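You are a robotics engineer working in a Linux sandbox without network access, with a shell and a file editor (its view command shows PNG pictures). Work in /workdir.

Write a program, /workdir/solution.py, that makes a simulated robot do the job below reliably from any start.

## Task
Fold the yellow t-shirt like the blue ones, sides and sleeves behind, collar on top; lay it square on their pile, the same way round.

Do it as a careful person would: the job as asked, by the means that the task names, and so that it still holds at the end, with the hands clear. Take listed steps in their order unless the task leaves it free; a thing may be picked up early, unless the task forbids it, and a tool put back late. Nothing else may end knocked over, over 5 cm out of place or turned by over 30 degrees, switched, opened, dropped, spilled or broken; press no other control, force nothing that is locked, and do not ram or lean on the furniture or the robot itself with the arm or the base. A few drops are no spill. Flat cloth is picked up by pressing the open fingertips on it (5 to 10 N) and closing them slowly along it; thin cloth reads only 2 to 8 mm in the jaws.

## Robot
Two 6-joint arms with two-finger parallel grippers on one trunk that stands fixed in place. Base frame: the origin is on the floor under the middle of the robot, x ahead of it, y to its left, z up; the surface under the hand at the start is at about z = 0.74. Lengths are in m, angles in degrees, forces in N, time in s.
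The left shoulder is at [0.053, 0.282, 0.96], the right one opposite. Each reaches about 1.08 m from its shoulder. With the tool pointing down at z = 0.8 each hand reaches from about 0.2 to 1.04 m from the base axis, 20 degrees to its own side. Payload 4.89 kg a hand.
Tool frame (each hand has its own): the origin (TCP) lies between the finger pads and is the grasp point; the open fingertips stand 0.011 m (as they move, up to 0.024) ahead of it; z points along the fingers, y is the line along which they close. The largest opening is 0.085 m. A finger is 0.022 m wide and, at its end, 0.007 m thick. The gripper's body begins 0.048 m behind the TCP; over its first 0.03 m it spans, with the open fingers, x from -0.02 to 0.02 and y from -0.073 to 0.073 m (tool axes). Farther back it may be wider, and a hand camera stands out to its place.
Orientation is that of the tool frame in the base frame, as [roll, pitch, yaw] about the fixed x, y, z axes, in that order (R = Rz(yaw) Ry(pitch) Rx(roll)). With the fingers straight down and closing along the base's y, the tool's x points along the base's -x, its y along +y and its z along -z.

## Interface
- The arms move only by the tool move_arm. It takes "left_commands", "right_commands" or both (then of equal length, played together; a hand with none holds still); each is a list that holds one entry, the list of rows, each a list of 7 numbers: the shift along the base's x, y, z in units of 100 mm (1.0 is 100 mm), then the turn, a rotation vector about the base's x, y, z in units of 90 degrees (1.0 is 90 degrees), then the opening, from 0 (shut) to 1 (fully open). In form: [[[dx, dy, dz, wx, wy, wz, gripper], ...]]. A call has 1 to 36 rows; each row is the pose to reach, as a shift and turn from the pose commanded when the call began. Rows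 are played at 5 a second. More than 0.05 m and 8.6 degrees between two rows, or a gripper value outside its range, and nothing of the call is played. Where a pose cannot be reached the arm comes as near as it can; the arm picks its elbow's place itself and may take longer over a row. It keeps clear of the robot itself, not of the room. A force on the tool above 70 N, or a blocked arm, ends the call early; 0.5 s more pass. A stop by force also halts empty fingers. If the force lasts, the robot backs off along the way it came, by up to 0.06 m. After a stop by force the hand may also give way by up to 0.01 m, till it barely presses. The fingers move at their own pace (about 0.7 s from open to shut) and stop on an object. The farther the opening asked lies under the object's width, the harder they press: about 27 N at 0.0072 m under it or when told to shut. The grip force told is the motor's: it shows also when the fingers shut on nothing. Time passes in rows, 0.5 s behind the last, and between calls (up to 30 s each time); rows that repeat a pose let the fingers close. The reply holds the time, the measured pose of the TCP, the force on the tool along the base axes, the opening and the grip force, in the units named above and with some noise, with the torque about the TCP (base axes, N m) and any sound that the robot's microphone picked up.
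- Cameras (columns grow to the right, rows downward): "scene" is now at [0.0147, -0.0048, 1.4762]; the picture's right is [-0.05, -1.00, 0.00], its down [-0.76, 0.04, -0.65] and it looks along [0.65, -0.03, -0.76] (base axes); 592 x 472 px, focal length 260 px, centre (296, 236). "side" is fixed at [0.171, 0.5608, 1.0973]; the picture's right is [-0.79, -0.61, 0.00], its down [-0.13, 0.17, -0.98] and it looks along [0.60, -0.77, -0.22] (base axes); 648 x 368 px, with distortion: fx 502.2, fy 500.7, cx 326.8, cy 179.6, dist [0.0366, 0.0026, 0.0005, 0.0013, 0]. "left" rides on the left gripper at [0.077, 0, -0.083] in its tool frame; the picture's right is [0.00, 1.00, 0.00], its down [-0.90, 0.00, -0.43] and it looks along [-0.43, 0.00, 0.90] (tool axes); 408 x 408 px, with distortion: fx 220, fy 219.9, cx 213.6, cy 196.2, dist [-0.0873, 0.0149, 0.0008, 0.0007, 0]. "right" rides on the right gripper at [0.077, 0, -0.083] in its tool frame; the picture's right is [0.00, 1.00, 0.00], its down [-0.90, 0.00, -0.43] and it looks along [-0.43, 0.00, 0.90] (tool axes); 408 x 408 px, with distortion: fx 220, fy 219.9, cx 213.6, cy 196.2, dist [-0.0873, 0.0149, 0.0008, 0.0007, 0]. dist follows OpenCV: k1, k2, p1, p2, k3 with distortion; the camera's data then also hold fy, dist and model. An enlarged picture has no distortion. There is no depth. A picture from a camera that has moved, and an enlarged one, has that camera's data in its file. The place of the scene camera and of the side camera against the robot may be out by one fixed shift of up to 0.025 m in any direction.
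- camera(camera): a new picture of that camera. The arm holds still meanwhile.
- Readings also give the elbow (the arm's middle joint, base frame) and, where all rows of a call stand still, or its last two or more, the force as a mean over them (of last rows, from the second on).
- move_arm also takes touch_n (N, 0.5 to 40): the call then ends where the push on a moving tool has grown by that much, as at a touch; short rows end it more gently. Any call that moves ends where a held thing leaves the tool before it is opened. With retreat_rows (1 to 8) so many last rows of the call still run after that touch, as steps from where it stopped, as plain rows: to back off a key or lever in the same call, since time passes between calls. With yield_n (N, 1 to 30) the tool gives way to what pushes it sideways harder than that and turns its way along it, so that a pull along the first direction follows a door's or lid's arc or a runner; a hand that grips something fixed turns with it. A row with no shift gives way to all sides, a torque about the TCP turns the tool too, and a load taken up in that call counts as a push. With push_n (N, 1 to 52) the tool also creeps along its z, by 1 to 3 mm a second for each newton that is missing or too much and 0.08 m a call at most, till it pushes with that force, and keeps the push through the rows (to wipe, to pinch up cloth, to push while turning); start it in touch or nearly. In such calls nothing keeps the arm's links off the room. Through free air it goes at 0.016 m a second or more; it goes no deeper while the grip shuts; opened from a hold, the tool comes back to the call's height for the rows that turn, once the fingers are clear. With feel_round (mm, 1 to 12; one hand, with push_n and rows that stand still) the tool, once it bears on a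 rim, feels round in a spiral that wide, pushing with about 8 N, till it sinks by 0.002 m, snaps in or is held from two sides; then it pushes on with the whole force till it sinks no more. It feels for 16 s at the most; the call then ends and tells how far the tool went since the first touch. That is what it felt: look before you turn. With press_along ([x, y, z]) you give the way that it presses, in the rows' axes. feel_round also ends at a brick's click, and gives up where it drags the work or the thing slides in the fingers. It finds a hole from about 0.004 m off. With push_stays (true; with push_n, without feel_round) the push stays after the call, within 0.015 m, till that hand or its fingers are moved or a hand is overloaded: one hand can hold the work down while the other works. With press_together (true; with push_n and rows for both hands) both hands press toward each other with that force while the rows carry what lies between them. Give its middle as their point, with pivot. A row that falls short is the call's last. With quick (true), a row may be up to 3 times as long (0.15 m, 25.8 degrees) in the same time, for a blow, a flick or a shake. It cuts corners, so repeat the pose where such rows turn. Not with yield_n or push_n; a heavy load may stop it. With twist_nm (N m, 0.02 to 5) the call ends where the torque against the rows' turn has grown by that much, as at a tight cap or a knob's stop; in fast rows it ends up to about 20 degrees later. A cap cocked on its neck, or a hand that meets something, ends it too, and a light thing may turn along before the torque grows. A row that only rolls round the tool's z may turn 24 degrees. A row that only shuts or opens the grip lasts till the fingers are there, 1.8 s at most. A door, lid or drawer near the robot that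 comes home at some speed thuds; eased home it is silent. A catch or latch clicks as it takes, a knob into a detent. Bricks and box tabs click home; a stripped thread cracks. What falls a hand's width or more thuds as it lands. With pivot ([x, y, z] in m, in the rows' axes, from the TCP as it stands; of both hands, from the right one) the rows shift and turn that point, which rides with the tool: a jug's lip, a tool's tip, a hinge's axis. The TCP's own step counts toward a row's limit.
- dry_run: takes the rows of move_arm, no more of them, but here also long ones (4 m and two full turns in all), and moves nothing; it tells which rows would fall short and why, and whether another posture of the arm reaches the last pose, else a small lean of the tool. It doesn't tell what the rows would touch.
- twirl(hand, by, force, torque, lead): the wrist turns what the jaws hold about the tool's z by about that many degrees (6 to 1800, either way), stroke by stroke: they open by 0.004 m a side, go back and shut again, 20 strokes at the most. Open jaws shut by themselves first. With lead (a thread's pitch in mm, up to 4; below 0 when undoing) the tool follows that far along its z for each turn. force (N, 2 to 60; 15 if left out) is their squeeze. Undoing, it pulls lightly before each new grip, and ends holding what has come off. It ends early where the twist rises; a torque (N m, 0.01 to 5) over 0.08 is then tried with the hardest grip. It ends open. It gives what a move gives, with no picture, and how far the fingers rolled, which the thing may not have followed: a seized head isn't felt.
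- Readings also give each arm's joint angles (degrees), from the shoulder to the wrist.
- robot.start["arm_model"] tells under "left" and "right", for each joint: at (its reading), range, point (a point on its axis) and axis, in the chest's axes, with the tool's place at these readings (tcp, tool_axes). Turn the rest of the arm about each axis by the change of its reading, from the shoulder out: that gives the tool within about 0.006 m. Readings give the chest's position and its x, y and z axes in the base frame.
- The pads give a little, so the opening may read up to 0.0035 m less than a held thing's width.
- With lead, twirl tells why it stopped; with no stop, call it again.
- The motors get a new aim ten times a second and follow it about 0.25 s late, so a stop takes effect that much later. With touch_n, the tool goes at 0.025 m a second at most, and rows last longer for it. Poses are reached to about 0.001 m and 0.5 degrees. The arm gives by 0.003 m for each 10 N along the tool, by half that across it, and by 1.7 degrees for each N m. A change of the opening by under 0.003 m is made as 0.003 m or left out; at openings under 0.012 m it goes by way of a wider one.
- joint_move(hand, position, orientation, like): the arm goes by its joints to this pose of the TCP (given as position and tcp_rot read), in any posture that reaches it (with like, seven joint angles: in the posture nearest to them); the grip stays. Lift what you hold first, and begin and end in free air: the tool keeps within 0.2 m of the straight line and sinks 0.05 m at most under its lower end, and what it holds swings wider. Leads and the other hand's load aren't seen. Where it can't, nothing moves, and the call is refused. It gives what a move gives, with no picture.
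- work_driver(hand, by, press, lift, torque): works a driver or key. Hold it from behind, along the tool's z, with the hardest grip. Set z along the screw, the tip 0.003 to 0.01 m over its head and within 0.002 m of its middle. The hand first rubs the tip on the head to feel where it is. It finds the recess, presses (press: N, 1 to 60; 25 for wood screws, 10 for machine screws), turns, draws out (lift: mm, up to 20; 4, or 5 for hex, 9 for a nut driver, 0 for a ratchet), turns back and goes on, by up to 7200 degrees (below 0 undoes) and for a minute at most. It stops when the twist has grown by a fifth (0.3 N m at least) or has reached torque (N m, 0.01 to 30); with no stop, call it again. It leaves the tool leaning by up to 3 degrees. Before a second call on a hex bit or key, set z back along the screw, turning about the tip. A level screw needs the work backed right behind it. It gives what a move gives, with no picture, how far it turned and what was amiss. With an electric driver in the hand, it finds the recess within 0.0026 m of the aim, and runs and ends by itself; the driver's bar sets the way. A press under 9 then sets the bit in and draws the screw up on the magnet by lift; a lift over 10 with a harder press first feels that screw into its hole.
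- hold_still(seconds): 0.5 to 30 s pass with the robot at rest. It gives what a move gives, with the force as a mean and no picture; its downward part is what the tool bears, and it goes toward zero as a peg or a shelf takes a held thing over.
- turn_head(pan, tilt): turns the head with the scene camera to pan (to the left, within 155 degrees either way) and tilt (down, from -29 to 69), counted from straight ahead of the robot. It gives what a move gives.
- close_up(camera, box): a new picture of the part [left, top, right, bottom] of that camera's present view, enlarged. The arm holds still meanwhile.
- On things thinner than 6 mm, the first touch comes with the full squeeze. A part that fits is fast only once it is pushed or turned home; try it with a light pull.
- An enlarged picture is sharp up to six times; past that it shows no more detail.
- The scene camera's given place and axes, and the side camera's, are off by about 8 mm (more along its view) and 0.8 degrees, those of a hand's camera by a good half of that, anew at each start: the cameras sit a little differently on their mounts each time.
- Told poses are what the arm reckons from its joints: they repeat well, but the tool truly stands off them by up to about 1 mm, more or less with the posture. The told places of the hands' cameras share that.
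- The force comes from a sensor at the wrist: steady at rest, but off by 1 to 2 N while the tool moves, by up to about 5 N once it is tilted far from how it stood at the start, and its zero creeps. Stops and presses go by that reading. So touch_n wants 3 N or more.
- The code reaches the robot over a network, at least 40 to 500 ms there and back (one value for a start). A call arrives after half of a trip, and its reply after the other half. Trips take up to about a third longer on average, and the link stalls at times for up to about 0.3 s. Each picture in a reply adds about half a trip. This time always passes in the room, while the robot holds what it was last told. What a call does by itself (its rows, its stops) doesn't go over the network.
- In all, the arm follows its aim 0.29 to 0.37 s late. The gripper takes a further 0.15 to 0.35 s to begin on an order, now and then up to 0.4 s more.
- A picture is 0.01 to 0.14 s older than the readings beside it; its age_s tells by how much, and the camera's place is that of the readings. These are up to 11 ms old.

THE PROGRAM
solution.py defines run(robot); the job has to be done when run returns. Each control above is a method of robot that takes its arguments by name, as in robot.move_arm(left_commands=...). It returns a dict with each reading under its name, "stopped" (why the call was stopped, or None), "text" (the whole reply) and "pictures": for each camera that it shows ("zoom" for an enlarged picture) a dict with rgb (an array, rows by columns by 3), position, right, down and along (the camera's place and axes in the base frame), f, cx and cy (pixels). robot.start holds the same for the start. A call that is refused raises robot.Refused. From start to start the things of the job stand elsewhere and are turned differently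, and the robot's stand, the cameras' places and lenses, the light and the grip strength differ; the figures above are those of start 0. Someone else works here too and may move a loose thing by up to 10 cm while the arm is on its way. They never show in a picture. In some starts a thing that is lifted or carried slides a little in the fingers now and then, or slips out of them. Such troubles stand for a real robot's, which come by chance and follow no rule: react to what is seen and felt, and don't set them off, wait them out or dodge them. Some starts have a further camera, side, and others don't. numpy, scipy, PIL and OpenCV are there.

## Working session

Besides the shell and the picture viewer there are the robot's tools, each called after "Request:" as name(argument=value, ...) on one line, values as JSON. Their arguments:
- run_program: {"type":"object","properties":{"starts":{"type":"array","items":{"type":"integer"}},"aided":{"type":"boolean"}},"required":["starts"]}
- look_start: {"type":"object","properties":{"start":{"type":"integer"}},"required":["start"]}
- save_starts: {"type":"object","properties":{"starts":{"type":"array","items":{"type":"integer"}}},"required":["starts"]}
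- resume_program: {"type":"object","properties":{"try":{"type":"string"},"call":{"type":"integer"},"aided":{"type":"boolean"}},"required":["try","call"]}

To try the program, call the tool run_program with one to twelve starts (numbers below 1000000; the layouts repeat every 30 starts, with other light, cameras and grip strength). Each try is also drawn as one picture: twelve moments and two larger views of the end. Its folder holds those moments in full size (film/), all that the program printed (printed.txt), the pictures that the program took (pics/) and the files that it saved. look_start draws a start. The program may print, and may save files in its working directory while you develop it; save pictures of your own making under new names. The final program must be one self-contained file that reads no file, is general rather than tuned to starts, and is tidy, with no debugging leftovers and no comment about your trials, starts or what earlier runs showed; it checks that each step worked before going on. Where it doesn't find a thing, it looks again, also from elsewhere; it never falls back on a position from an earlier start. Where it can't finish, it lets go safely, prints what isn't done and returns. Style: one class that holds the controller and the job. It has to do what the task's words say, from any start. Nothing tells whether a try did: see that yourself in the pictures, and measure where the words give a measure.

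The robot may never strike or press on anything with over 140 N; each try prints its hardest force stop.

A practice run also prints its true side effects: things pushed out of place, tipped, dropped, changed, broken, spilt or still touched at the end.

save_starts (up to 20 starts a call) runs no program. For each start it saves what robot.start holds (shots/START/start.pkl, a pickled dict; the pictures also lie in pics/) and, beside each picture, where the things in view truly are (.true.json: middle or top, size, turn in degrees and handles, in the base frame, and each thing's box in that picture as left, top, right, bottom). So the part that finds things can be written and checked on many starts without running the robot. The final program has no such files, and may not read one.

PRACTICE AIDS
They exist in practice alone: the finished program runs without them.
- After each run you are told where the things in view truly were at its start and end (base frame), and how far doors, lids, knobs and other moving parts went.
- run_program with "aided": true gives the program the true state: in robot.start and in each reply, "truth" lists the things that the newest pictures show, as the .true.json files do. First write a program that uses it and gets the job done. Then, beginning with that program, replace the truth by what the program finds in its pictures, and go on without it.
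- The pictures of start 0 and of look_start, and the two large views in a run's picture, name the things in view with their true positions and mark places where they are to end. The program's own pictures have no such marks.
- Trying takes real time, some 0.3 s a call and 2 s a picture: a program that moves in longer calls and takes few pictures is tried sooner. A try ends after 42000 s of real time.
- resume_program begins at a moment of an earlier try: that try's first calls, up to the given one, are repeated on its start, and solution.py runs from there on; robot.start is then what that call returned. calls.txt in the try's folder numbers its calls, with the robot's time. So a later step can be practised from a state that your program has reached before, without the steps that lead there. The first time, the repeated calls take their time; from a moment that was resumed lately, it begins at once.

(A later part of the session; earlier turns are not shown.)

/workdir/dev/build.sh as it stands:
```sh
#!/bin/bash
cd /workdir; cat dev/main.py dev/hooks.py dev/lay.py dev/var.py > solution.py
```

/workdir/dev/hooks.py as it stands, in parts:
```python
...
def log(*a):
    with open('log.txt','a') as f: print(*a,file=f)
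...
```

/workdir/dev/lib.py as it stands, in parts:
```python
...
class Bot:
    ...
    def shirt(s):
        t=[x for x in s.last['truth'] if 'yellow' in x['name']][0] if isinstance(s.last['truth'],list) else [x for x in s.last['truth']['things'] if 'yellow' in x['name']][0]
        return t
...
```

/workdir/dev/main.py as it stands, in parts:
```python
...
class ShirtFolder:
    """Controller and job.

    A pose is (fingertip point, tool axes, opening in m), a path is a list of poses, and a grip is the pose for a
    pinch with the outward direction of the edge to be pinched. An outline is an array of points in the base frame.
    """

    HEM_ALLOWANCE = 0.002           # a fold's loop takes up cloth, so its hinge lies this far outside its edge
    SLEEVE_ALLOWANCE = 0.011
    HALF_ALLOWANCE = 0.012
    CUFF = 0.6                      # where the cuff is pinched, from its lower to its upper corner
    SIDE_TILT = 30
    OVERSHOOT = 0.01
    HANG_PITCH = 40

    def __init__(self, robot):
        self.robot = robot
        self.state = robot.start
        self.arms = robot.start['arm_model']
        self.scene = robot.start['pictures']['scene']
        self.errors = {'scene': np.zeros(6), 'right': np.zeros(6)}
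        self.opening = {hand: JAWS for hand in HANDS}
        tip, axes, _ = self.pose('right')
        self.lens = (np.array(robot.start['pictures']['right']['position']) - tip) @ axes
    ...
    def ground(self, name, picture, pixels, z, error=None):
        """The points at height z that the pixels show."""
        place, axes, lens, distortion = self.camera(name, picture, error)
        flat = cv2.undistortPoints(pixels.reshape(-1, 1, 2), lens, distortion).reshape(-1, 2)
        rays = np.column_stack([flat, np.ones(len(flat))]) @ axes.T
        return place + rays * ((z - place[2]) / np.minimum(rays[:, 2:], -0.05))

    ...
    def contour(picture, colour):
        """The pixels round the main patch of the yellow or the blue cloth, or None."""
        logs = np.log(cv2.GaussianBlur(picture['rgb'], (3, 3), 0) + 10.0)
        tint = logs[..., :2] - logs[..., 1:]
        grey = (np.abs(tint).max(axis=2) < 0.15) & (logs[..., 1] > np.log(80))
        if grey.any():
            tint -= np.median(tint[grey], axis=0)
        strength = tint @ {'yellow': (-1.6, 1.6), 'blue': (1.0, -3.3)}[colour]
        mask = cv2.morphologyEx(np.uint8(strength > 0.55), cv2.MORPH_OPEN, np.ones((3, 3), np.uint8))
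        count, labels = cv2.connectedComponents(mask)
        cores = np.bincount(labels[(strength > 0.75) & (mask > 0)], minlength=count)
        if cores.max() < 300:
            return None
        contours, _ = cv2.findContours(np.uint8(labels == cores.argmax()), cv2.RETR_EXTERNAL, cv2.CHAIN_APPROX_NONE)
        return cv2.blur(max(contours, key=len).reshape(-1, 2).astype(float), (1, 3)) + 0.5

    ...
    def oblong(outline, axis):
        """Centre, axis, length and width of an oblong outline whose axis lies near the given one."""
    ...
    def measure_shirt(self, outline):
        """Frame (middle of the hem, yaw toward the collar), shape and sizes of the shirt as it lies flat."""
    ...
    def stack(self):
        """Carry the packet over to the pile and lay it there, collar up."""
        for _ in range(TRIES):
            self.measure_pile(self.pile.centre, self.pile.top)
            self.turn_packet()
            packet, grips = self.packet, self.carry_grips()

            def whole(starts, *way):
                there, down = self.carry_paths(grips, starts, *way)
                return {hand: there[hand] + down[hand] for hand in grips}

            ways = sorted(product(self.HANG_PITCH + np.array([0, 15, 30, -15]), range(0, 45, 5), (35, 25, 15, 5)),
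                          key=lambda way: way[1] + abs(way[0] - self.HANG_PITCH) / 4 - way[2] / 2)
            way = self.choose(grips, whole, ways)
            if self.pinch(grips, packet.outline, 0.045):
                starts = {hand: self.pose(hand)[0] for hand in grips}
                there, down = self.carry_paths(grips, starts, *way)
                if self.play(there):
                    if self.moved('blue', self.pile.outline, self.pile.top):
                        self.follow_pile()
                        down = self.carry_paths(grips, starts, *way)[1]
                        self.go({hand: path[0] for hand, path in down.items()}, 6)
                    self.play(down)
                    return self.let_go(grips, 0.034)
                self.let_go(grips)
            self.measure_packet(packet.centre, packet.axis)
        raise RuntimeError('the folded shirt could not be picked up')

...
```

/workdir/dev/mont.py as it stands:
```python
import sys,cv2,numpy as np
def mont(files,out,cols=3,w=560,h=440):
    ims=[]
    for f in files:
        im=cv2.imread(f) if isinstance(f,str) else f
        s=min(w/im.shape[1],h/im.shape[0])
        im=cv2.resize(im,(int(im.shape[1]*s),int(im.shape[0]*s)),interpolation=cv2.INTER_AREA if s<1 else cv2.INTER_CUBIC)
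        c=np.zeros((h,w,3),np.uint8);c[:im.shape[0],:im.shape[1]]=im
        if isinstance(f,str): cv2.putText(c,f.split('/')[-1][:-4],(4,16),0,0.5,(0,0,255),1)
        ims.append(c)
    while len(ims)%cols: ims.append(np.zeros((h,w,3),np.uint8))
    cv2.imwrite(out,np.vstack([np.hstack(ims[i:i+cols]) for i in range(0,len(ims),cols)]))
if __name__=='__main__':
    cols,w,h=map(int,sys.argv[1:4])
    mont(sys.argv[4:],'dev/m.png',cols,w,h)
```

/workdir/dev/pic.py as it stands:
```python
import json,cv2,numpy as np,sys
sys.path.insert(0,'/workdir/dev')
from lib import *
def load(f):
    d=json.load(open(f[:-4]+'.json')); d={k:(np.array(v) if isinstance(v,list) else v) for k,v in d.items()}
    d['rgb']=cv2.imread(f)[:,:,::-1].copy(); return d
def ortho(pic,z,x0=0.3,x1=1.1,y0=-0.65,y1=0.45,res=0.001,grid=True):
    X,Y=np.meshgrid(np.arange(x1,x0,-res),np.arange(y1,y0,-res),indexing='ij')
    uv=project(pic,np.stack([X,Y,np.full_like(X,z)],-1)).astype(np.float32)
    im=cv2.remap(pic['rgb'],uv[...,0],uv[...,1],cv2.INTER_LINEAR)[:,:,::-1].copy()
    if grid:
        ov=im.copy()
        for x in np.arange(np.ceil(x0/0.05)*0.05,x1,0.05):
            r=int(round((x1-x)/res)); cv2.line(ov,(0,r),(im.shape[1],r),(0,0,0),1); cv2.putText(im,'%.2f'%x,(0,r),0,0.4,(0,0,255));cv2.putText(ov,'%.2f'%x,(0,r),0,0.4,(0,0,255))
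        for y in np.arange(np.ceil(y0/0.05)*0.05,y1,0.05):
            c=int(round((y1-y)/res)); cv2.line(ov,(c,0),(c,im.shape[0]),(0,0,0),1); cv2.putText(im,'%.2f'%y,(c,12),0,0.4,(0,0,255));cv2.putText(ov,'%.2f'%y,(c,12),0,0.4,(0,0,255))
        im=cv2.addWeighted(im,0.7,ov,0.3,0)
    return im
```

Request:
run_program(starts=[34,49,53,43,37,35,36,58,40,39,41,48], aided=true)

```text
start 34: the program ran to its end; ended at 50 s after 31 calls; force stops 0; side effects: none; picture: runs/011_start34/film.png
truly, at the start (base frame, m): yellow t-shirt middle [0.709, -0.081, 0.742], its own corners (two of the hem, then the upper outer ends) [[0.48, -0.251, 0.742], [0.475, 0.082, 0.742], [0.82, 0.173, 0.743], [0.827, -0.331, 0.743]], the middle of its top edge [0.912, -0.078, 0.742], 100% lying open; folded blue t-shirt middle [0.552, -0.51, 0.771], turned -90.0 degrees; folded blue t-shirt middle [0.563, -0.507, 0.75], turned -92.0 degrees
truly, at the end (base frame, m): yellow t-shirt middle [0.709, -0.081, 0.742], its own corners (two of the hem, then the upper outer ends) [[0.48, -0.251, 0.742], [0.475, 0.082, 0.742], [0.82, 0.173, 0.743], [0.827, -0.331, 0.743]], the middle of its top edge [0.912, -0.078, 0.742], 100% lying open; folded blue t-shirt middle [0.552, -0.51, 0.771], turned -90.0 degrees; folded blue t-shirt middle [0.563, -0.507, 0.75], turned -92.0 degrees

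start 49: the program ran to its end; ended at 41 s after 31 calls; force stops 0; side effects: none; picture: runs/011_start49/film.png
truly, at the start (base frame, m): yellow t-shirt middle [0.601, -0.068, 0.742], its own corners (two of the hem, then the upper outer ends) [[0.38, -0.248, 0.742], [0.36, 0.084, 0.742], [0.7, 0.191, 0.743], [0.731, -0.312, 0.743]], the middle of its top edge [0.804, -0.055, 0.742], 100% lying open; folded blue t-shirt middle [0.646, -0.466, 0.771], turned -90.0 degrees; folded blue t-shirt middle [0.656, -0.463, 0.75], turned -92.0 degrees; door lever middle [0.972, 0.461, 1.021], turned to -0.0 degrees (shut 0.0, open 40.0)
truly, at the end (base frame, m): yellow t-shirt middle [0.601, -0.068, 0.742], its own corners (two of the hem, then the upper outer ends) [[0.38, -0.248, 0.742], [0.36, 0.084, 0.742], [0.7, 0.191, 0.743], [0.731, -0.312, 0.743]], the middle of its top edge [0.804, -0.055, 0.742], 100% lying open; folded blue t-shirt middle [0.646, -0.466, 0.771], turned -90.0 degrees; folded blue t-shirt middle [0.656, -0.463, 0.75], turned -92.0 degrees
truly, parts that move: door lever turns from 0 (shut) to 40 (open) degrees: -0 at the start, -0 to -0 on the way, -0 at the end

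start 53: the program ran to its end; ended at 43 s after 31 calls; force stops 0; side effects: none; picture: runs/011_start53/film.png
truly, at the start (base frame, m): yellow t-shirt middle [0.695, -0.105, 0.742], its own corners (two of the hem, then the upper outer ends) [[0.465, -0.273, 0.742], [0.462, 0.06, 0.742], [0.808, 0.148, 0.743], [0.812, -0.356, 0.743]], the middle of its top edge [0.898, -0.103, 0.742], 100% lying open; folded blue t-shirt middle [0.56, -0.492, 0.771], turned -83.0 degrees; folded blue t-shirt middle [0.572, -0.482, 0.75], turned -85.0 degrees
truly, at the end (base frame, m): yellow t-shirt middle [0.695, -0.105, 0.742], its own corners (two of the hem, then the upper outer ends) [[0.465, -0.273, 0.742], [0.462, 0.06, 0.742], [0.808, 0.148, 0.743], [0.812, -0.356, 0.743]], the middle of its top edge [0.898, -0.103, 0.742], 100% lying open; folded blue t-shirt middle [0.56, -0.492, 0.771], turned -83.0 degrees; folded blue t-shirt middle [0.572, -0.482, 0.75], turned -85.0 degrees

start 43: the program ran to its end; ended at 39 s after 31 calls; force stops 0; side effects: none; picture: runs/011_start43/film.png
truly, at the start (base frame, m): yellow t-shirt middle [0.712, -0.097, 0.742], its own corners (two of the hem, then the upper outer ends) [[0.494, -0.282, 0.742], [0.468, 0.05, 0.742], [0.807, 0.163, 0.743], [0.846, -0.34, 0.743]], the middle of its top edge [0.914, -0.082, 0.742], 100% lying open; folded blue t-shirt middle [0.585, -0.471, 0.771], turned -88.0 degrees; folded blue t-shirt middle [0.595, -0.466, 0.75], turned -91.0 degrees
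truly, at the end (base frame, m): yellow t-shirt middle [0.712, -0.097, 0.742], its own corners (two of the hem, then the upper outer ends) [[0.494, -0.282, 0.742], [0.468, 0.05, 0.742], [0.807, 0.163, 0.743], [0.846, -0.34, 0.743]], the middle of its top edge [0.914, -0.082, 0.742], 100% lying open; folded blue t-shirt middle [0.585, -0.471, 0.771], turned -88.0 degrees; folded blue t-shirt middle [0.595, -0.466, 0.75], turned -91.0 degrees

start 37: the program ran to its end; ended at 40 s after 31 calls; force stops 0; side effects: none; picture: runs/011_start37/film.png
truly, at the start (base frame, m): yellow t-shirt middle [0.705, 0.068, 0.742], its own corners (two of the hem, then the upper outer ends) [[0.473, -0.097, 0.742], [0.474, 0.236, 0.742], [0.821, 0.32, 0.743], [0.818, -0.185, 0.743]], the middle of its top edge [0.908, 0.067, 0.742], 100% lying open; folded blue t-shirt middle [0.705, -0.352, 0.771], turned -94.0 degrees; folded blue t-shirt middle [0.715, -0.352, 0.75], turned -96.0 degrees
truly, at the end (base frame, m): yellow t-shirt middle [0.705, 0.068, 0.742], its own corners (two of the hem, then the upper outer ends) [[0.473, -0.097, 0.742], [0.474, 0.236, 0.742], [0.821, 0.32, 0.743], [0.818, -0.185, 0.743]], the middle of its top edge [0.908, 0.067, 0.742], 100% lying open; folded blue t-shirt middle [0.705, -0.352, 0.771], turned -94.0 degrees; folded blue t-shirt middle [0.715, -0.352, 0.75], turned -96.0 degrees

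start 35: the program ran to its end; ended at 44 s after 31 calls; force stops 0; side effects: none; picture: runs/011_start35/film.png
truly, at the start (base frame, m): yellow t-shirt middle [0.719, 0.094, 0.742], its own corners (two of the hem, then the upper outer ends) [[0.479, -0.059, 0.742], [0.497, 0.273, 0.742], [0.848, 0.34, 0.743], [0.82, -0.164, 0.743]], the middle of its top edge [0.922, 0.083, 0.742], 100% lying open; folded blue t-shirt middle [0.54, -0.294, 0.771], turned -84.0 degrees; folded blue t-shirt middle [0.552, -0.285, 0.75], turned -87.0 degrees; door lever middle [1.022, 0.612, 1.021], turned to -0.0 degrees (shut 0.0, open 40.0)
truly, at the end (base frame, m): yellow t-shirt middle [0.719, 0.094, 0.742], its own corners (two of the hem, then the upper outer ends) [[0.479, -0.059, 0.742], [0.497, 0.273, 0.742], [0.848, 0.34, 0.743], [0.82, -0.164, 0.743]], the middle of its top edge [0.922, 0.083, 0.742], 100% lying open; folded blue t-shirt middle [0.54, -0.294, 0.771], turned -84.0 degrees; folded blue t-shirt middle [0.552, -0.285, 0.75], turned -87.0 degrees
truly, parts that move: door lever turns from 0 (shut) to 40 (open) degrees: -0 at the start, -0 to -0 on the way, -0 at the end

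start 36: the program ran to its end; ended at 41 s after 31 calls; force stops 0; side effects: none; picture: runs/011_start36/film.png
truly, at the start (base frame, m): yellow t-shirt middle [0.717, 0.106, 0.742], its own corners (two of the hem, then the upper outer ends) [[0.5, -0.08, 0.742], [0.472, 0.252, 0.742], [0.81, 0.367, 0.743], [0.853, -0.136, 0.743]], the middle of its top edge [0.919, 0.122, 0.742], 100% lying open; folded blue t-shirt middle [0.612, -0.283, 0.771], turned -80.0 degrees; folded blue t-shirt middle [0.623, -0.271, 0.75], turned -83.0 degrees
truly, at the end (base frame, m): yellow t-shirt middle [0.717, 0.106, 0.742], its own corners (two of the hem, then the upper outer ends) [[0.5, -0.08, 0.742], [0.472, 0.252, 0.742], [0.81, 0.367, 0.743], [0.853, -0.136, 0.743]], the middle of its top edge [0.919, 0.122, 0.742], 100% lying open; folded blue t-shirt middle [0.612, -0.283, 0.771], turned -80.0 degrees; folded blue t-shirt middle [0.623, -0.271, 0.75], turned -83.0 degrees

start 58: the program ran to its end; ended at 41 s after 31 calls; force stops 0; side effects: none; picture: runs/011_start58/film.png
truly, at the start (base frame, m): yellow t-shirt middle [0.671, -0.104, 0.742], its own corners (two of the hem, then the upper outer ends) [[0.421, -0.24, 0.742], [0.462, 0.09, 0.742], [0.816, 0.132, 0.743], [0.753, -0.369, 0.743]], the middle of its top edge [0.872, -0.129, 0.742], 100% lying open; folded blue t-shirt middle [0.496, -0.484, 0.771], turned -96.0 degrees; folded blue t-shirt middle [0.506, -0.487, 0.75], turned -99.0 degrees; door lever middle [0.972, 0.411, 1.021], turned to -0.0 degrees (shut 0.0, open 40.0)
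truly, at the end (base frame, m): yellow t-shirt middle [0.671, -0.104, 0.742], its own corners (two of the hem, then the upper outer ends) [[0.421, -0.24, 0.742], [0.462, 0.09, 0.742], [0.816, 0.132, 0.743], [0.753, -0.369, 0.743]], the middle of its top edge [0.872, -0.129, 0.742], 100% lying open; folded blue t-shirt middle [0.496, -0.484, 0.771], turned -96.0 degrees; folded blue t-shirt middle [0.506, -0.487, 0.75], turned -99.0 degrees
truly, parts that move: door lever turns from 0 (shut) to 40 (open) degrees: -0 at the start, -0 to -0 on the way, -0 at the end

start 40: the program ran to its end; ended at 53 s after 31 calls; force stops 0; side effects: none; picture: runs/011_start40/film.png
truly, at the start (base frame, m): yellow t-shirt middle [0.637, -0.103, 0.742], its own corners (two of the hem, then the upper outer ends) [[0.426, -0.295, 0.742], [0.388, 0.036, 0.742], [0.722, 0.161, 0.743], [0.78, -0.34, 0.743]], the middle of its top edge [0.839, -0.08, 0.742], 100% lying open; folded blue t-shirt middle [0.547, -0.491, 0.771], turned -83.0 degrees; folded blue t-shirt middle [0.558, -0.482, 0.75], turned -85.0 degrees; door lever middle [0.972, 0.412, 1.021], turned to -0.0 degrees (shut 0.0, open 40.0)
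truly, at the end (base frame, m): yellow t-shirt middle [0.637, -0.103, 0.742], its own corners (two of the hem, then the upper outer ends) [[0.426, -0.295, 0.742], [0.388, 0.036, 0.742], [0.722, 0.161, 0.743], [0.78, -0.34, 0.743]], the middle of its top edge [0.839, -0.08, 0.742], 100% lying open; folded blue t-shirt middle [0.547, -0.491, 0.771], turned -83.0 degrees; folded blue t-shirt middle [0.558, -0.482, 0.75], turned -85.0 degrees
truly, parts that move: door lever turns from 0 (shut) to 40 (open) degrees: -0 at the start, -0 to -0 on the way, -0 at the end

start 39: the program ran to its end; ended at 47 s after 31 calls; force stops 0; side effects: none; picture: runs/011_start39/film.png
truly, at the start (base frame, m): yellow t-shirt middle [0.605, -0.05, 0.742], its own corners (two of the hem, then the upper outer ends) [[0.363, -0.2, 0.742], [0.386, 0.132, 0.742], [0.737, 0.193, 0.743], [0.702, -0.31, 0.743]], the middle of its top edge [0.807, -0.065, 0.742], 100% lying open; folded blue t-shirt middle [0.507, -0.428, 0.771], turned -91.0 degrees; folded blue t-shirt middle [0.517, -0.426, 0.75], turned -94.0 degrees
truly, at the end (base frame, m): yellow t-shirt middle [0.605, -0.05, 0.742], its own corners (two of the hem, then the upper outer ends) [[0.363, -0.2, 0.742], [0.386, 0.132, 0.742], [0.737, 0.193, 0.743], [0.702, -0.31, 0.743]], the middle of its top edge [0.807, -0.065, 0.742], 100% lying open; folded blue t-shirt middle [0.507, -0.428, 0.771], turned -91.0 degrees; folded blue t-shirt middle [0.517, -0.426, 0.75], turned -94.0 degrees

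start 41: the program ran to its end; ended at 52 s after 31 calls; force stops 0; side effects: none; picture: runs/011_start41/film.png
truly, at the start (base frame, m): yellow t-shirt middle [0.67, 0.106, 0.742], its own corners (two of the hem, then the upper outer ends) [[0.444, -0.067, 0.742], [0.434, 0.266, 0.742], [0.777, 0.362, 0.743], [0.792, -0.143, 0.743]], the middle of its top edge [0.873, 0.112, 0.742], 100% lying open; folded blue t-shirt middle [0.595, -0.292, 0.771], turned -82.0 degrees; folded blue t-shirt middle [0.606, -0.282, 0.75], turned -84.0 degrees
truly, at the end (base frame, m): yellow t-shirt middle [0.67, 0.106, 0.742], its own corners (two of the hem, then the upper outer ends) [[0.444, -0.067, 0.742], [0.434, 0.266, 0.742], [0.777, 0.362, 0.743], [0.792, -0.143, 0.743]], the middle of its top edge [0.873, 0.112, 0.742], 100% lying open; folded blue t-shirt middle [0.595, -0.292, 0.771], turned -82.0 degrees; folded blue t-shirt middle [0.606, -0.282, 0.75], turned -84.0 degrees

start 48: the program ran to its end; ended at 38 s after 31 calls; force stops 0; side effects: none; picture: runs/011_start48/film.png
truly, at the start (base frame, m): yellow t-shirt middle [0.678, 0.051, 0.742], its own corners (two of the hem, then the upper outer ends) [[0.447, -0.117, 0.742], [0.446, 0.216, 0.742], [0.791, 0.304, 0.743], [0.794, -0.201, 0.743]], the middle of its top edge [0.881, 0.052, 0.742], 100% lying open; folded blue t-shirt middle [0.582, -0.336, 0.771], turned -88.0 degrees; folded blue t-shirt middle [0.592, -0.332, 0.75], turned -91.0 degrees
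truly, at the end (base frame, m): yellow t-shirt middle [0.678, 0.051, 0.742], its own corners (two of the hem, then the upper outer ends) [[0.447, -0.117, 0.742], [0.446, 0.216, 0.742], [0.791, 0.304, 0.743], [0.794, -0.201, 0.743]], the middle of its top edge [0.881, 0.052, 0.742], 100% lying open; folded blue t-shirt middle [0.582, -0.336, 0.771], turned -88.0 degrees; folded blue t-shirt middle [0.592, -0.332, 0.75], turned -91.0 degrees
```

```bash
cd /workdir; cat > dev/ev1.py <<'E'
import sys,glob,json,re,numpy as np
for d in sorted(glob.glob(f'/workdir/runs/{sys.argv[1]}_start*')):
    L=open(d+'/log.txt').read().splitlines()
    T=json.loads([l for l in L if l.startswith('T start')][0][8:]); y=[x for x in T if 'yellow' in x['name']][0]; b=max([x for x in T if 'blue' in x['name']],key=lambda x:x['centre'][2])
    c=np.array(y['own_corners']); o=(c[0]+c[1])/2; a=np.array(y['neck'])-o; yaw=np.degrees(np.arctan2(a[1],a[0]))
    num=lambda l:[float(x) for x in re.findall(r'-?\d+\.\d+',l)]
    s=num([l for l in L if l.startswith('shirt')][0]); p=num([l for l in L if l.startswith('pile2')][0]); top=num([l for l in L if l.startswith(' top')][1])[0]
    pu=np.radians(b['yaw']+90); e=np.array(p[:2])-b['centre'][:2]
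    print(d[-2:],'shirt d %4.0f %4.0f yaw %4.1f L %.3f W %.3f cuffs'%(*(1000*(np.array(s[:2])-o[:2])),s[2]-yaw,s[3],s[4]),s[5:],'| pile d %4.0f %4.0f yaw %4.1f L %.3f W %.3f span %.3f top %.4f'%(1000*(e[0]*np.cos(pu)+e[1]*np.sin(pu)),1000*(e[1]*np.cos(pu)-e[0]*np.sin(pu)),p[2]-b['yaw']-90,*p[3:6],top))
E
python3 dev/ev1.py 011; cut -c1-220 runs/011_start34/log.txt; python3 dev/mont.py 6 300 300 $(ls runs/011_start34/pics/*.png | head -14) runs/011_start{49,53,43,37,35,36,58,40,39,41}/v_pile2.png
```

```text
34 shirt d    2    0 yaw -0.3 L 0.446 W 0.328 cuffs [0.302, 0.233, 0.305, -0.234] | pile d   -1    0 yaw  0.3 L 0.218 W 0.177 span 0.181 top 0.7804
35 shirt d    3    1 yaw -0.1 L 0.444 W 0.328 cuffs [0.303, 0.233, 0.301, -0.232] | pile d   -1    3 yaw  0.0 L 0.218 W 0.177 span 0.181 top 0.7811
36 shirt d   -1    1 yaw  0.0 L 0.445 W 0.329 cuffs [0.302, 0.234, 0.303, -0.231] | pile d   -3    2 yaw -0.1 L 0.218 W 0.177 span 0.181 top 0.7808
37 shirt d   -1   -0 yaw  0.0 L 0.444 W 0.328 cuffs [0.302, 0.234, 0.301, -0.233] | pile d   -3    2 yaw  0.6 L 0.218 W 0.178 span 0.181 top 0.7807
39 shirt d   -1    0 yaw -0.0 L 0.447 W 0.329 cuffs [0.302, 0.234, 0.302, -0.234] | pile d   -2    2 yaw  0.1 L 0.219 W 0.177 span 0.181 top 0.7808
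40 shirt d   -1    2 yaw  0.2 L 0.446 W 0.329 cuffs [0.302, 0.233, 0.302, -0.235] | pile d   -3    2 yaw  0.6 L 0.219 W 0.178 span 0.182 top 0.7803
41 shirt d    0    1 yaw -0.1 L 0.445 W 0.328 cuffs [0.302, 0.234, 0.303, -0.232] | pile d   -3    0 yaw  0.2 L 0.218 W 0.177 span 0.180 top 0.7808
43 shirt d    2    1 yaw -0.2 L 0.446 W 0.329 cuffs [0.301, 0.234, 0.303, -0.234] | pile d   -1    1 yaw  0.0 L 0.218 W 0.177 span 0.181 top 0.7811
48 shirt d    2   -0 yaw -0.1 L 0.444 W 0.328 cuffs [0.301, 0.233, 0.301, -0.233] | pile d   -1    1 yaw -0.2 L 0.217 W 0.176 span 0.180 top 0.7812
49 shirt d   -1    1 yaw -0.1 L 0.448 W 0.329 cuffs [0.304, 0.231, 0.303, -0.235] | pile d   -3    2 yaw  0.4 L 0.218 W 0.177 span 0.180 top 0.7812
53 shirt d    3   -0 yaw -0.2 L 0.444 W 0.327 cuffs [0.301, 0.232, 0.303, -0.233] | pile d   -2    1 yaw  0.5 L 0.217 W 0.177 span 0.180 top 0.7806
58 shirt d    2   -1 yaw -0.3 L 0.445 W 0.329 cuffs [0.302, 0.232, 0.303, -0.235] | pile d   -1   -1 yaw  0.1 L 0.218 W 0.177 span 0.181 top 0.7809
layout 4 {}
errors {'scene': [6.014, 23.007, 14.299, 28.796, 1.858, -1.999], 'right': [-0.097, 1.012, -3.429, -0.775, -2.201, -12.508]}
pile1 c [0.551, -0.511] yaw 0.2 L 0.218 W 0.177 span 0.181
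 top 0.7800
play 4 {} True t=31.1 wall=83 l:[0.52, 0.3, 0.94] F-0.5 w0.0851 r:[0.551, -0.51, 0.85] F0.0 w0.0 
play 36 {'touch_n': 3} False t=37.1 wall=103 l:[0.52, 0.301, 0.94] F-0.3 w0.0851 r:[0.551, -0.51, 0.78] F-0.2 w0.0 stopped in row 26 (right hand): the force on the tool changed by as much as was asked; the commanded pose
play 2 {} True t=39.4 wall=114 l:[0.52, 0.301, 0.94] F-0.4 w0.0851 r:[0.551, -0.511, 0.85] F-0.4 w0.0 
pile2 c [0.551, -0.51] yaw 0.3 L 0.218 W 0.177 span 0.181
 top 0.7804
shirt [0.479, -0.084] yaw 0.6 L 0.446 W 0.328 {1: [0.302, 0.233], -1: [0.305, -0.234]}
T start [{"name": "yellow t-shirt", "centre": [0.709, -0.081, 0.742], "corners": [[0.475, 0.082, 0.742], [0.48, -0.251, 0.742], [0.827, -0.331, 0.743], [0.82, 0.173, 0.743]], "top_z": 0.75, "own_corners": [[0.48, -0.251,
track [0.479, -0.084] yaw 0.6
done t=49.4 wall=146 l:[0.52, 0.3, 0.94] F-0.2 w0.0851 r:[0.521, -0.443, 0.94] F-0.6 w0.0851 
```

View /workdir/dev/m.png

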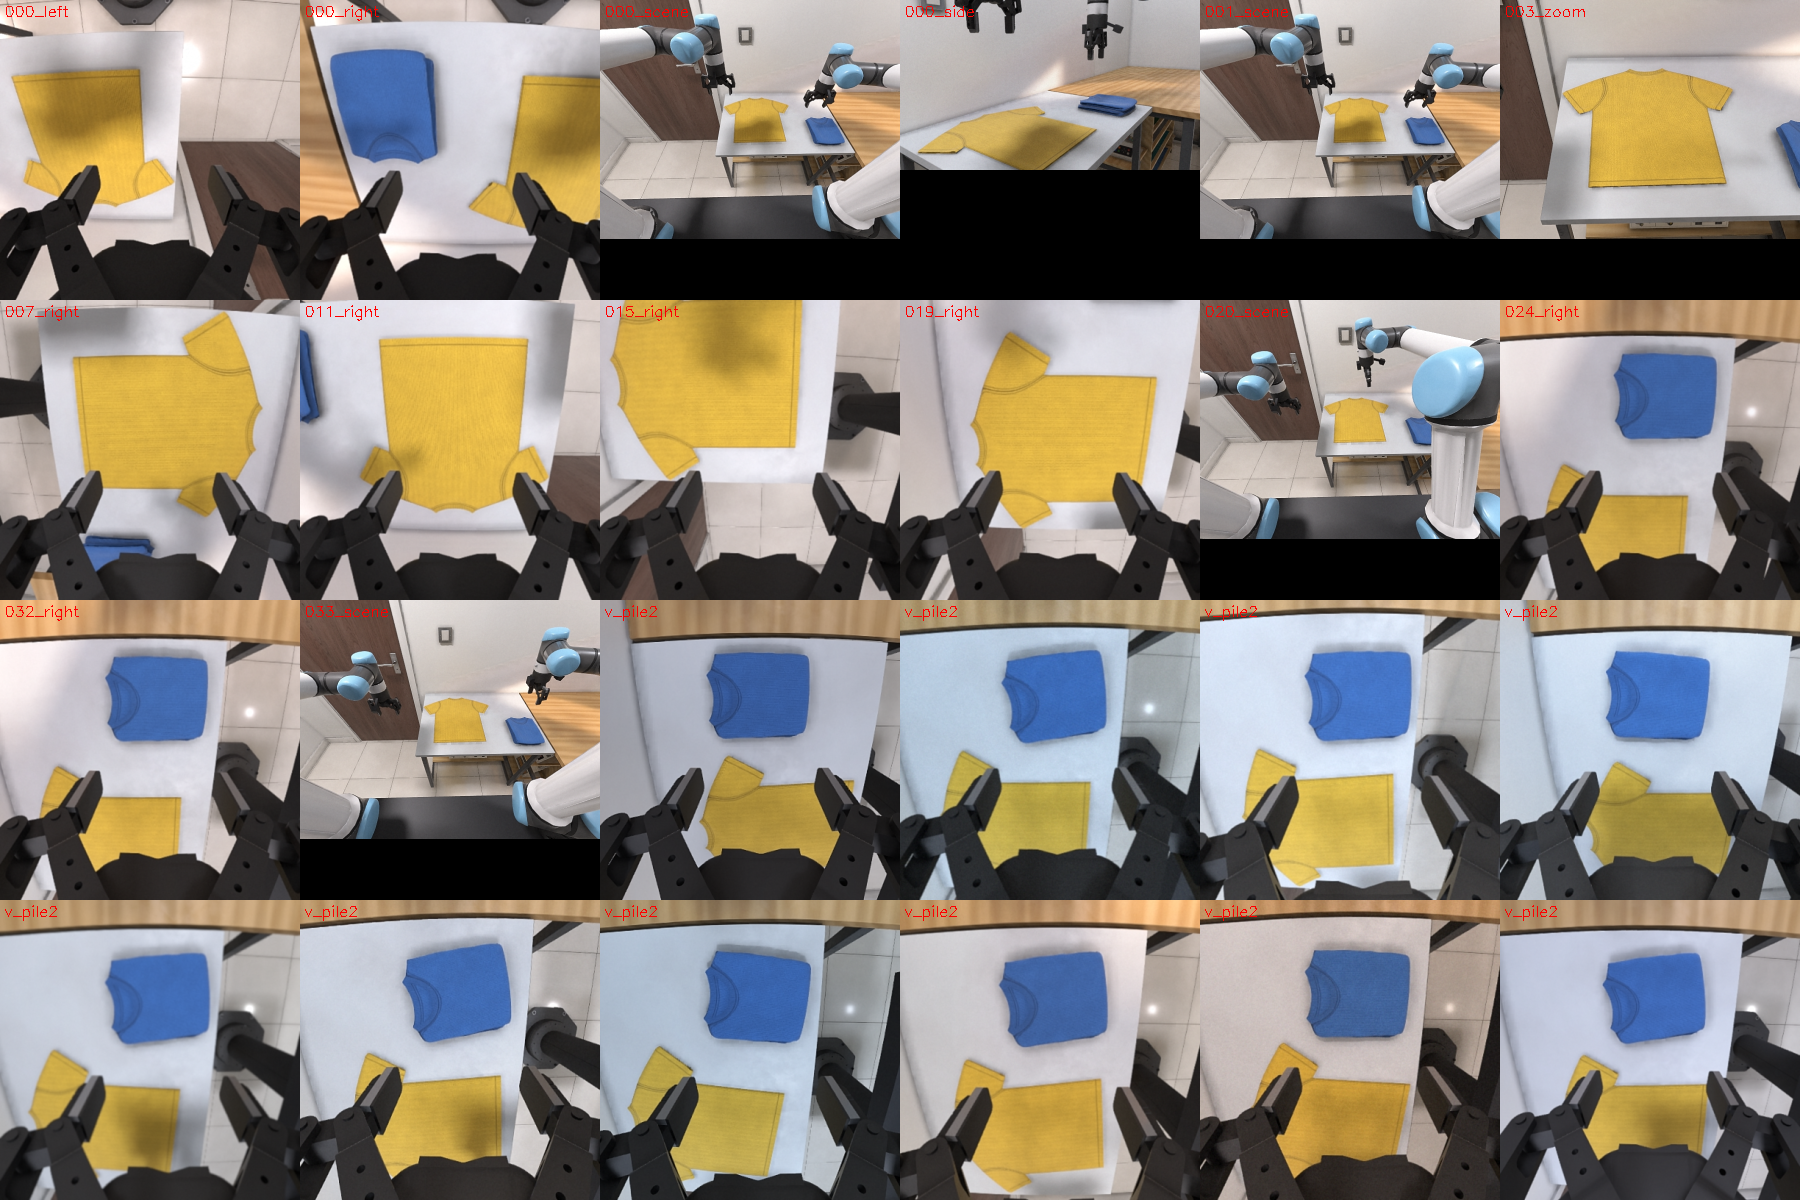

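```bash
cd /workdir && python3 - <<'E'
s=open('dev/main.py').read()
s=s.replace("""        contours, _ = cv2.findContours(np.uint8(labels == cores.argmax()), cv2.RETR_EXTERNAL, cv2.CHAIN_APPROX_NONE)
""","""        patch = cv2.dilate(np.uint8(labels == cores.argmax()), np.ones((3, 3), np.uint8)) & (strength > 0.25)
        contours, _ = cv2.findContours(patch, cv2.RETR_EXTERNAL, cv2.CHAIN_APPROX_NONE)
""")
s=s.replace("HEM_ALLOWANCE = 0.002 ","HEM_ALLOWANCE = 0.006 ").replace("SLEEVE_ALLOWANCE = 0.011","SLEEVE_ALLOWANCE = 0.014").replace("HALF_ALLOWANCE = 0.012","HALF_ALLOWANCE = 0.018")
s=s.replace("    HANG_PITCH = 40\n","    HANG_PITCH = 40\n    PITCH_COST = 0.25\n").replace("abs(way[0] - self.HANG_PITCH) / 4","abs(way[0] - self.HANG_PITCH) * self.PITCH_COST")
open('dev/main.py','w').write(s)
E
cat > dev/var.py <<'E'
MODE='all'
VAR={4:{},19:dict(CUFF=0.5),23:dict(PITCH_COST=1,SLEEVE_ALLOWANCE=0.02),13:dict(PITCH_COST=1,CUFF=0.9,SIDE_TILT=35),7:dict(SLEEVE_ALLOWANCE=0.02,OVERSHOOT=0),
5:dict(SLEEVE_ALLOWANCE=0.02,CUFF=0.9,HANG_PITCH=25),6:dict(CUFF=0.9,SIDE_TILT=35,OVERSHOOT=0.02),28:dict(CUFF=0.5,SIDE_TILT=20),10:dict(SIDE_TILT=40,HEM_ALLOWANCE=0.009),
9:dict(CUFF=0.4,SLEEVE_ALLOWANCE=0.017),11:dict(HANG_PITCH=25,OVERSHOOT=0.02,SIDE_TILT=40),18:dict(OVERSHOOT=0,HEM_ALLOWANCE=0.009,SLEEVE_ALLOWANCE=0.017)}
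E
dev/build.sh; cat > /tmp/t2.py <<'E'
import sys,pickle;sys.path[:0]=['/workdir','/workdir/dev']
import main,numpy as np,json,re
from pic import load
for s in(34,35,36,37,39,40,41,43,48,49,53,58):
    class R: start=pickle.load(open(f'shots/{s%30}/start.pkl','rb'))
    f=main.ShirtFolder(R); d=f'runs/011_start{s}/'
    f.errors={k:np.array(v)/1000 for k,v in eval(open(d+'log.txt').read().splitlines()[1][7:]).items()}
    p=load(d+'v_pile2.png'); b=f.oblong(f.ground('right',p,f.contour(p,'blue'),0.773),np.array([1.,0,0]))
    p=load(d+'v_track1.png'); f.measure_shirt(f.ground('scene',p,f.contour(p,'yellow'),0.742))
    print(s,'%.3f %.3f %.3f | %.3f %.3f'%(b.length,b.width,b.span,f.shirt.length,f.shirt.width),f.shirt.origin.round(3))
E
python3 /tmp/t2.py; python3 dev/fake2.py 4 23
```

```text
34 0.221 0.180 0.183 | 0.449 0.331 [ 0.478 -0.084  0.74 ]
35 0.222 0.181 0.184 | 0.448 0.330 [0.49  0.108 0.74 ]
36 0.221 0.180 0.184 | 0.450 0.331 [0.485 0.087 0.74 ]
37 0.222 0.181 0.184 | 0.449 0.331 [0.472 0.069 0.74 ]
39 0.222 0.180 0.184 | 0.450 0.332 [ 0.373 -0.033  0.74 ]
40 0.222 0.181 0.185 | 0.450 0.331 [ 0.405 -0.128  0.74 ]
41 0.222 0.180 0.184 | 0.449 0.330 [0.438 0.099 0.74 ]
43 0.221 0.180 0.184 | 0.449 0.331 [ 0.482 -0.115  0.74 ]
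48 0.221 0.179 0.183 | 0.447 0.331 [0.447 0.049 0.74 ]
49 0.221 0.180 0.184 | 0.449 0.331 [ 0.369 -0.081  0.74 ]
53 0.220 0.180 0.183 | 0.449 0.330 [ 0.465 -0.107  0.74 ]
58 0.221 0.180 0.184 | 0.449 0.331 [ 0.441 -0.076  0.74 ]
The yellow shirt lies folded on the pile.
4 rows 492 calls 53 pics 38 dry 4 t 157 cpu 6 [-0.124 -0.108] [0.127 0.109]
The yellow shirt lies folded on the pile.
23 rows 491 calls 53 pics 38 dry 4 t 157 cpu 5 [-0.124 -0.109] [0.128 0.109]
```

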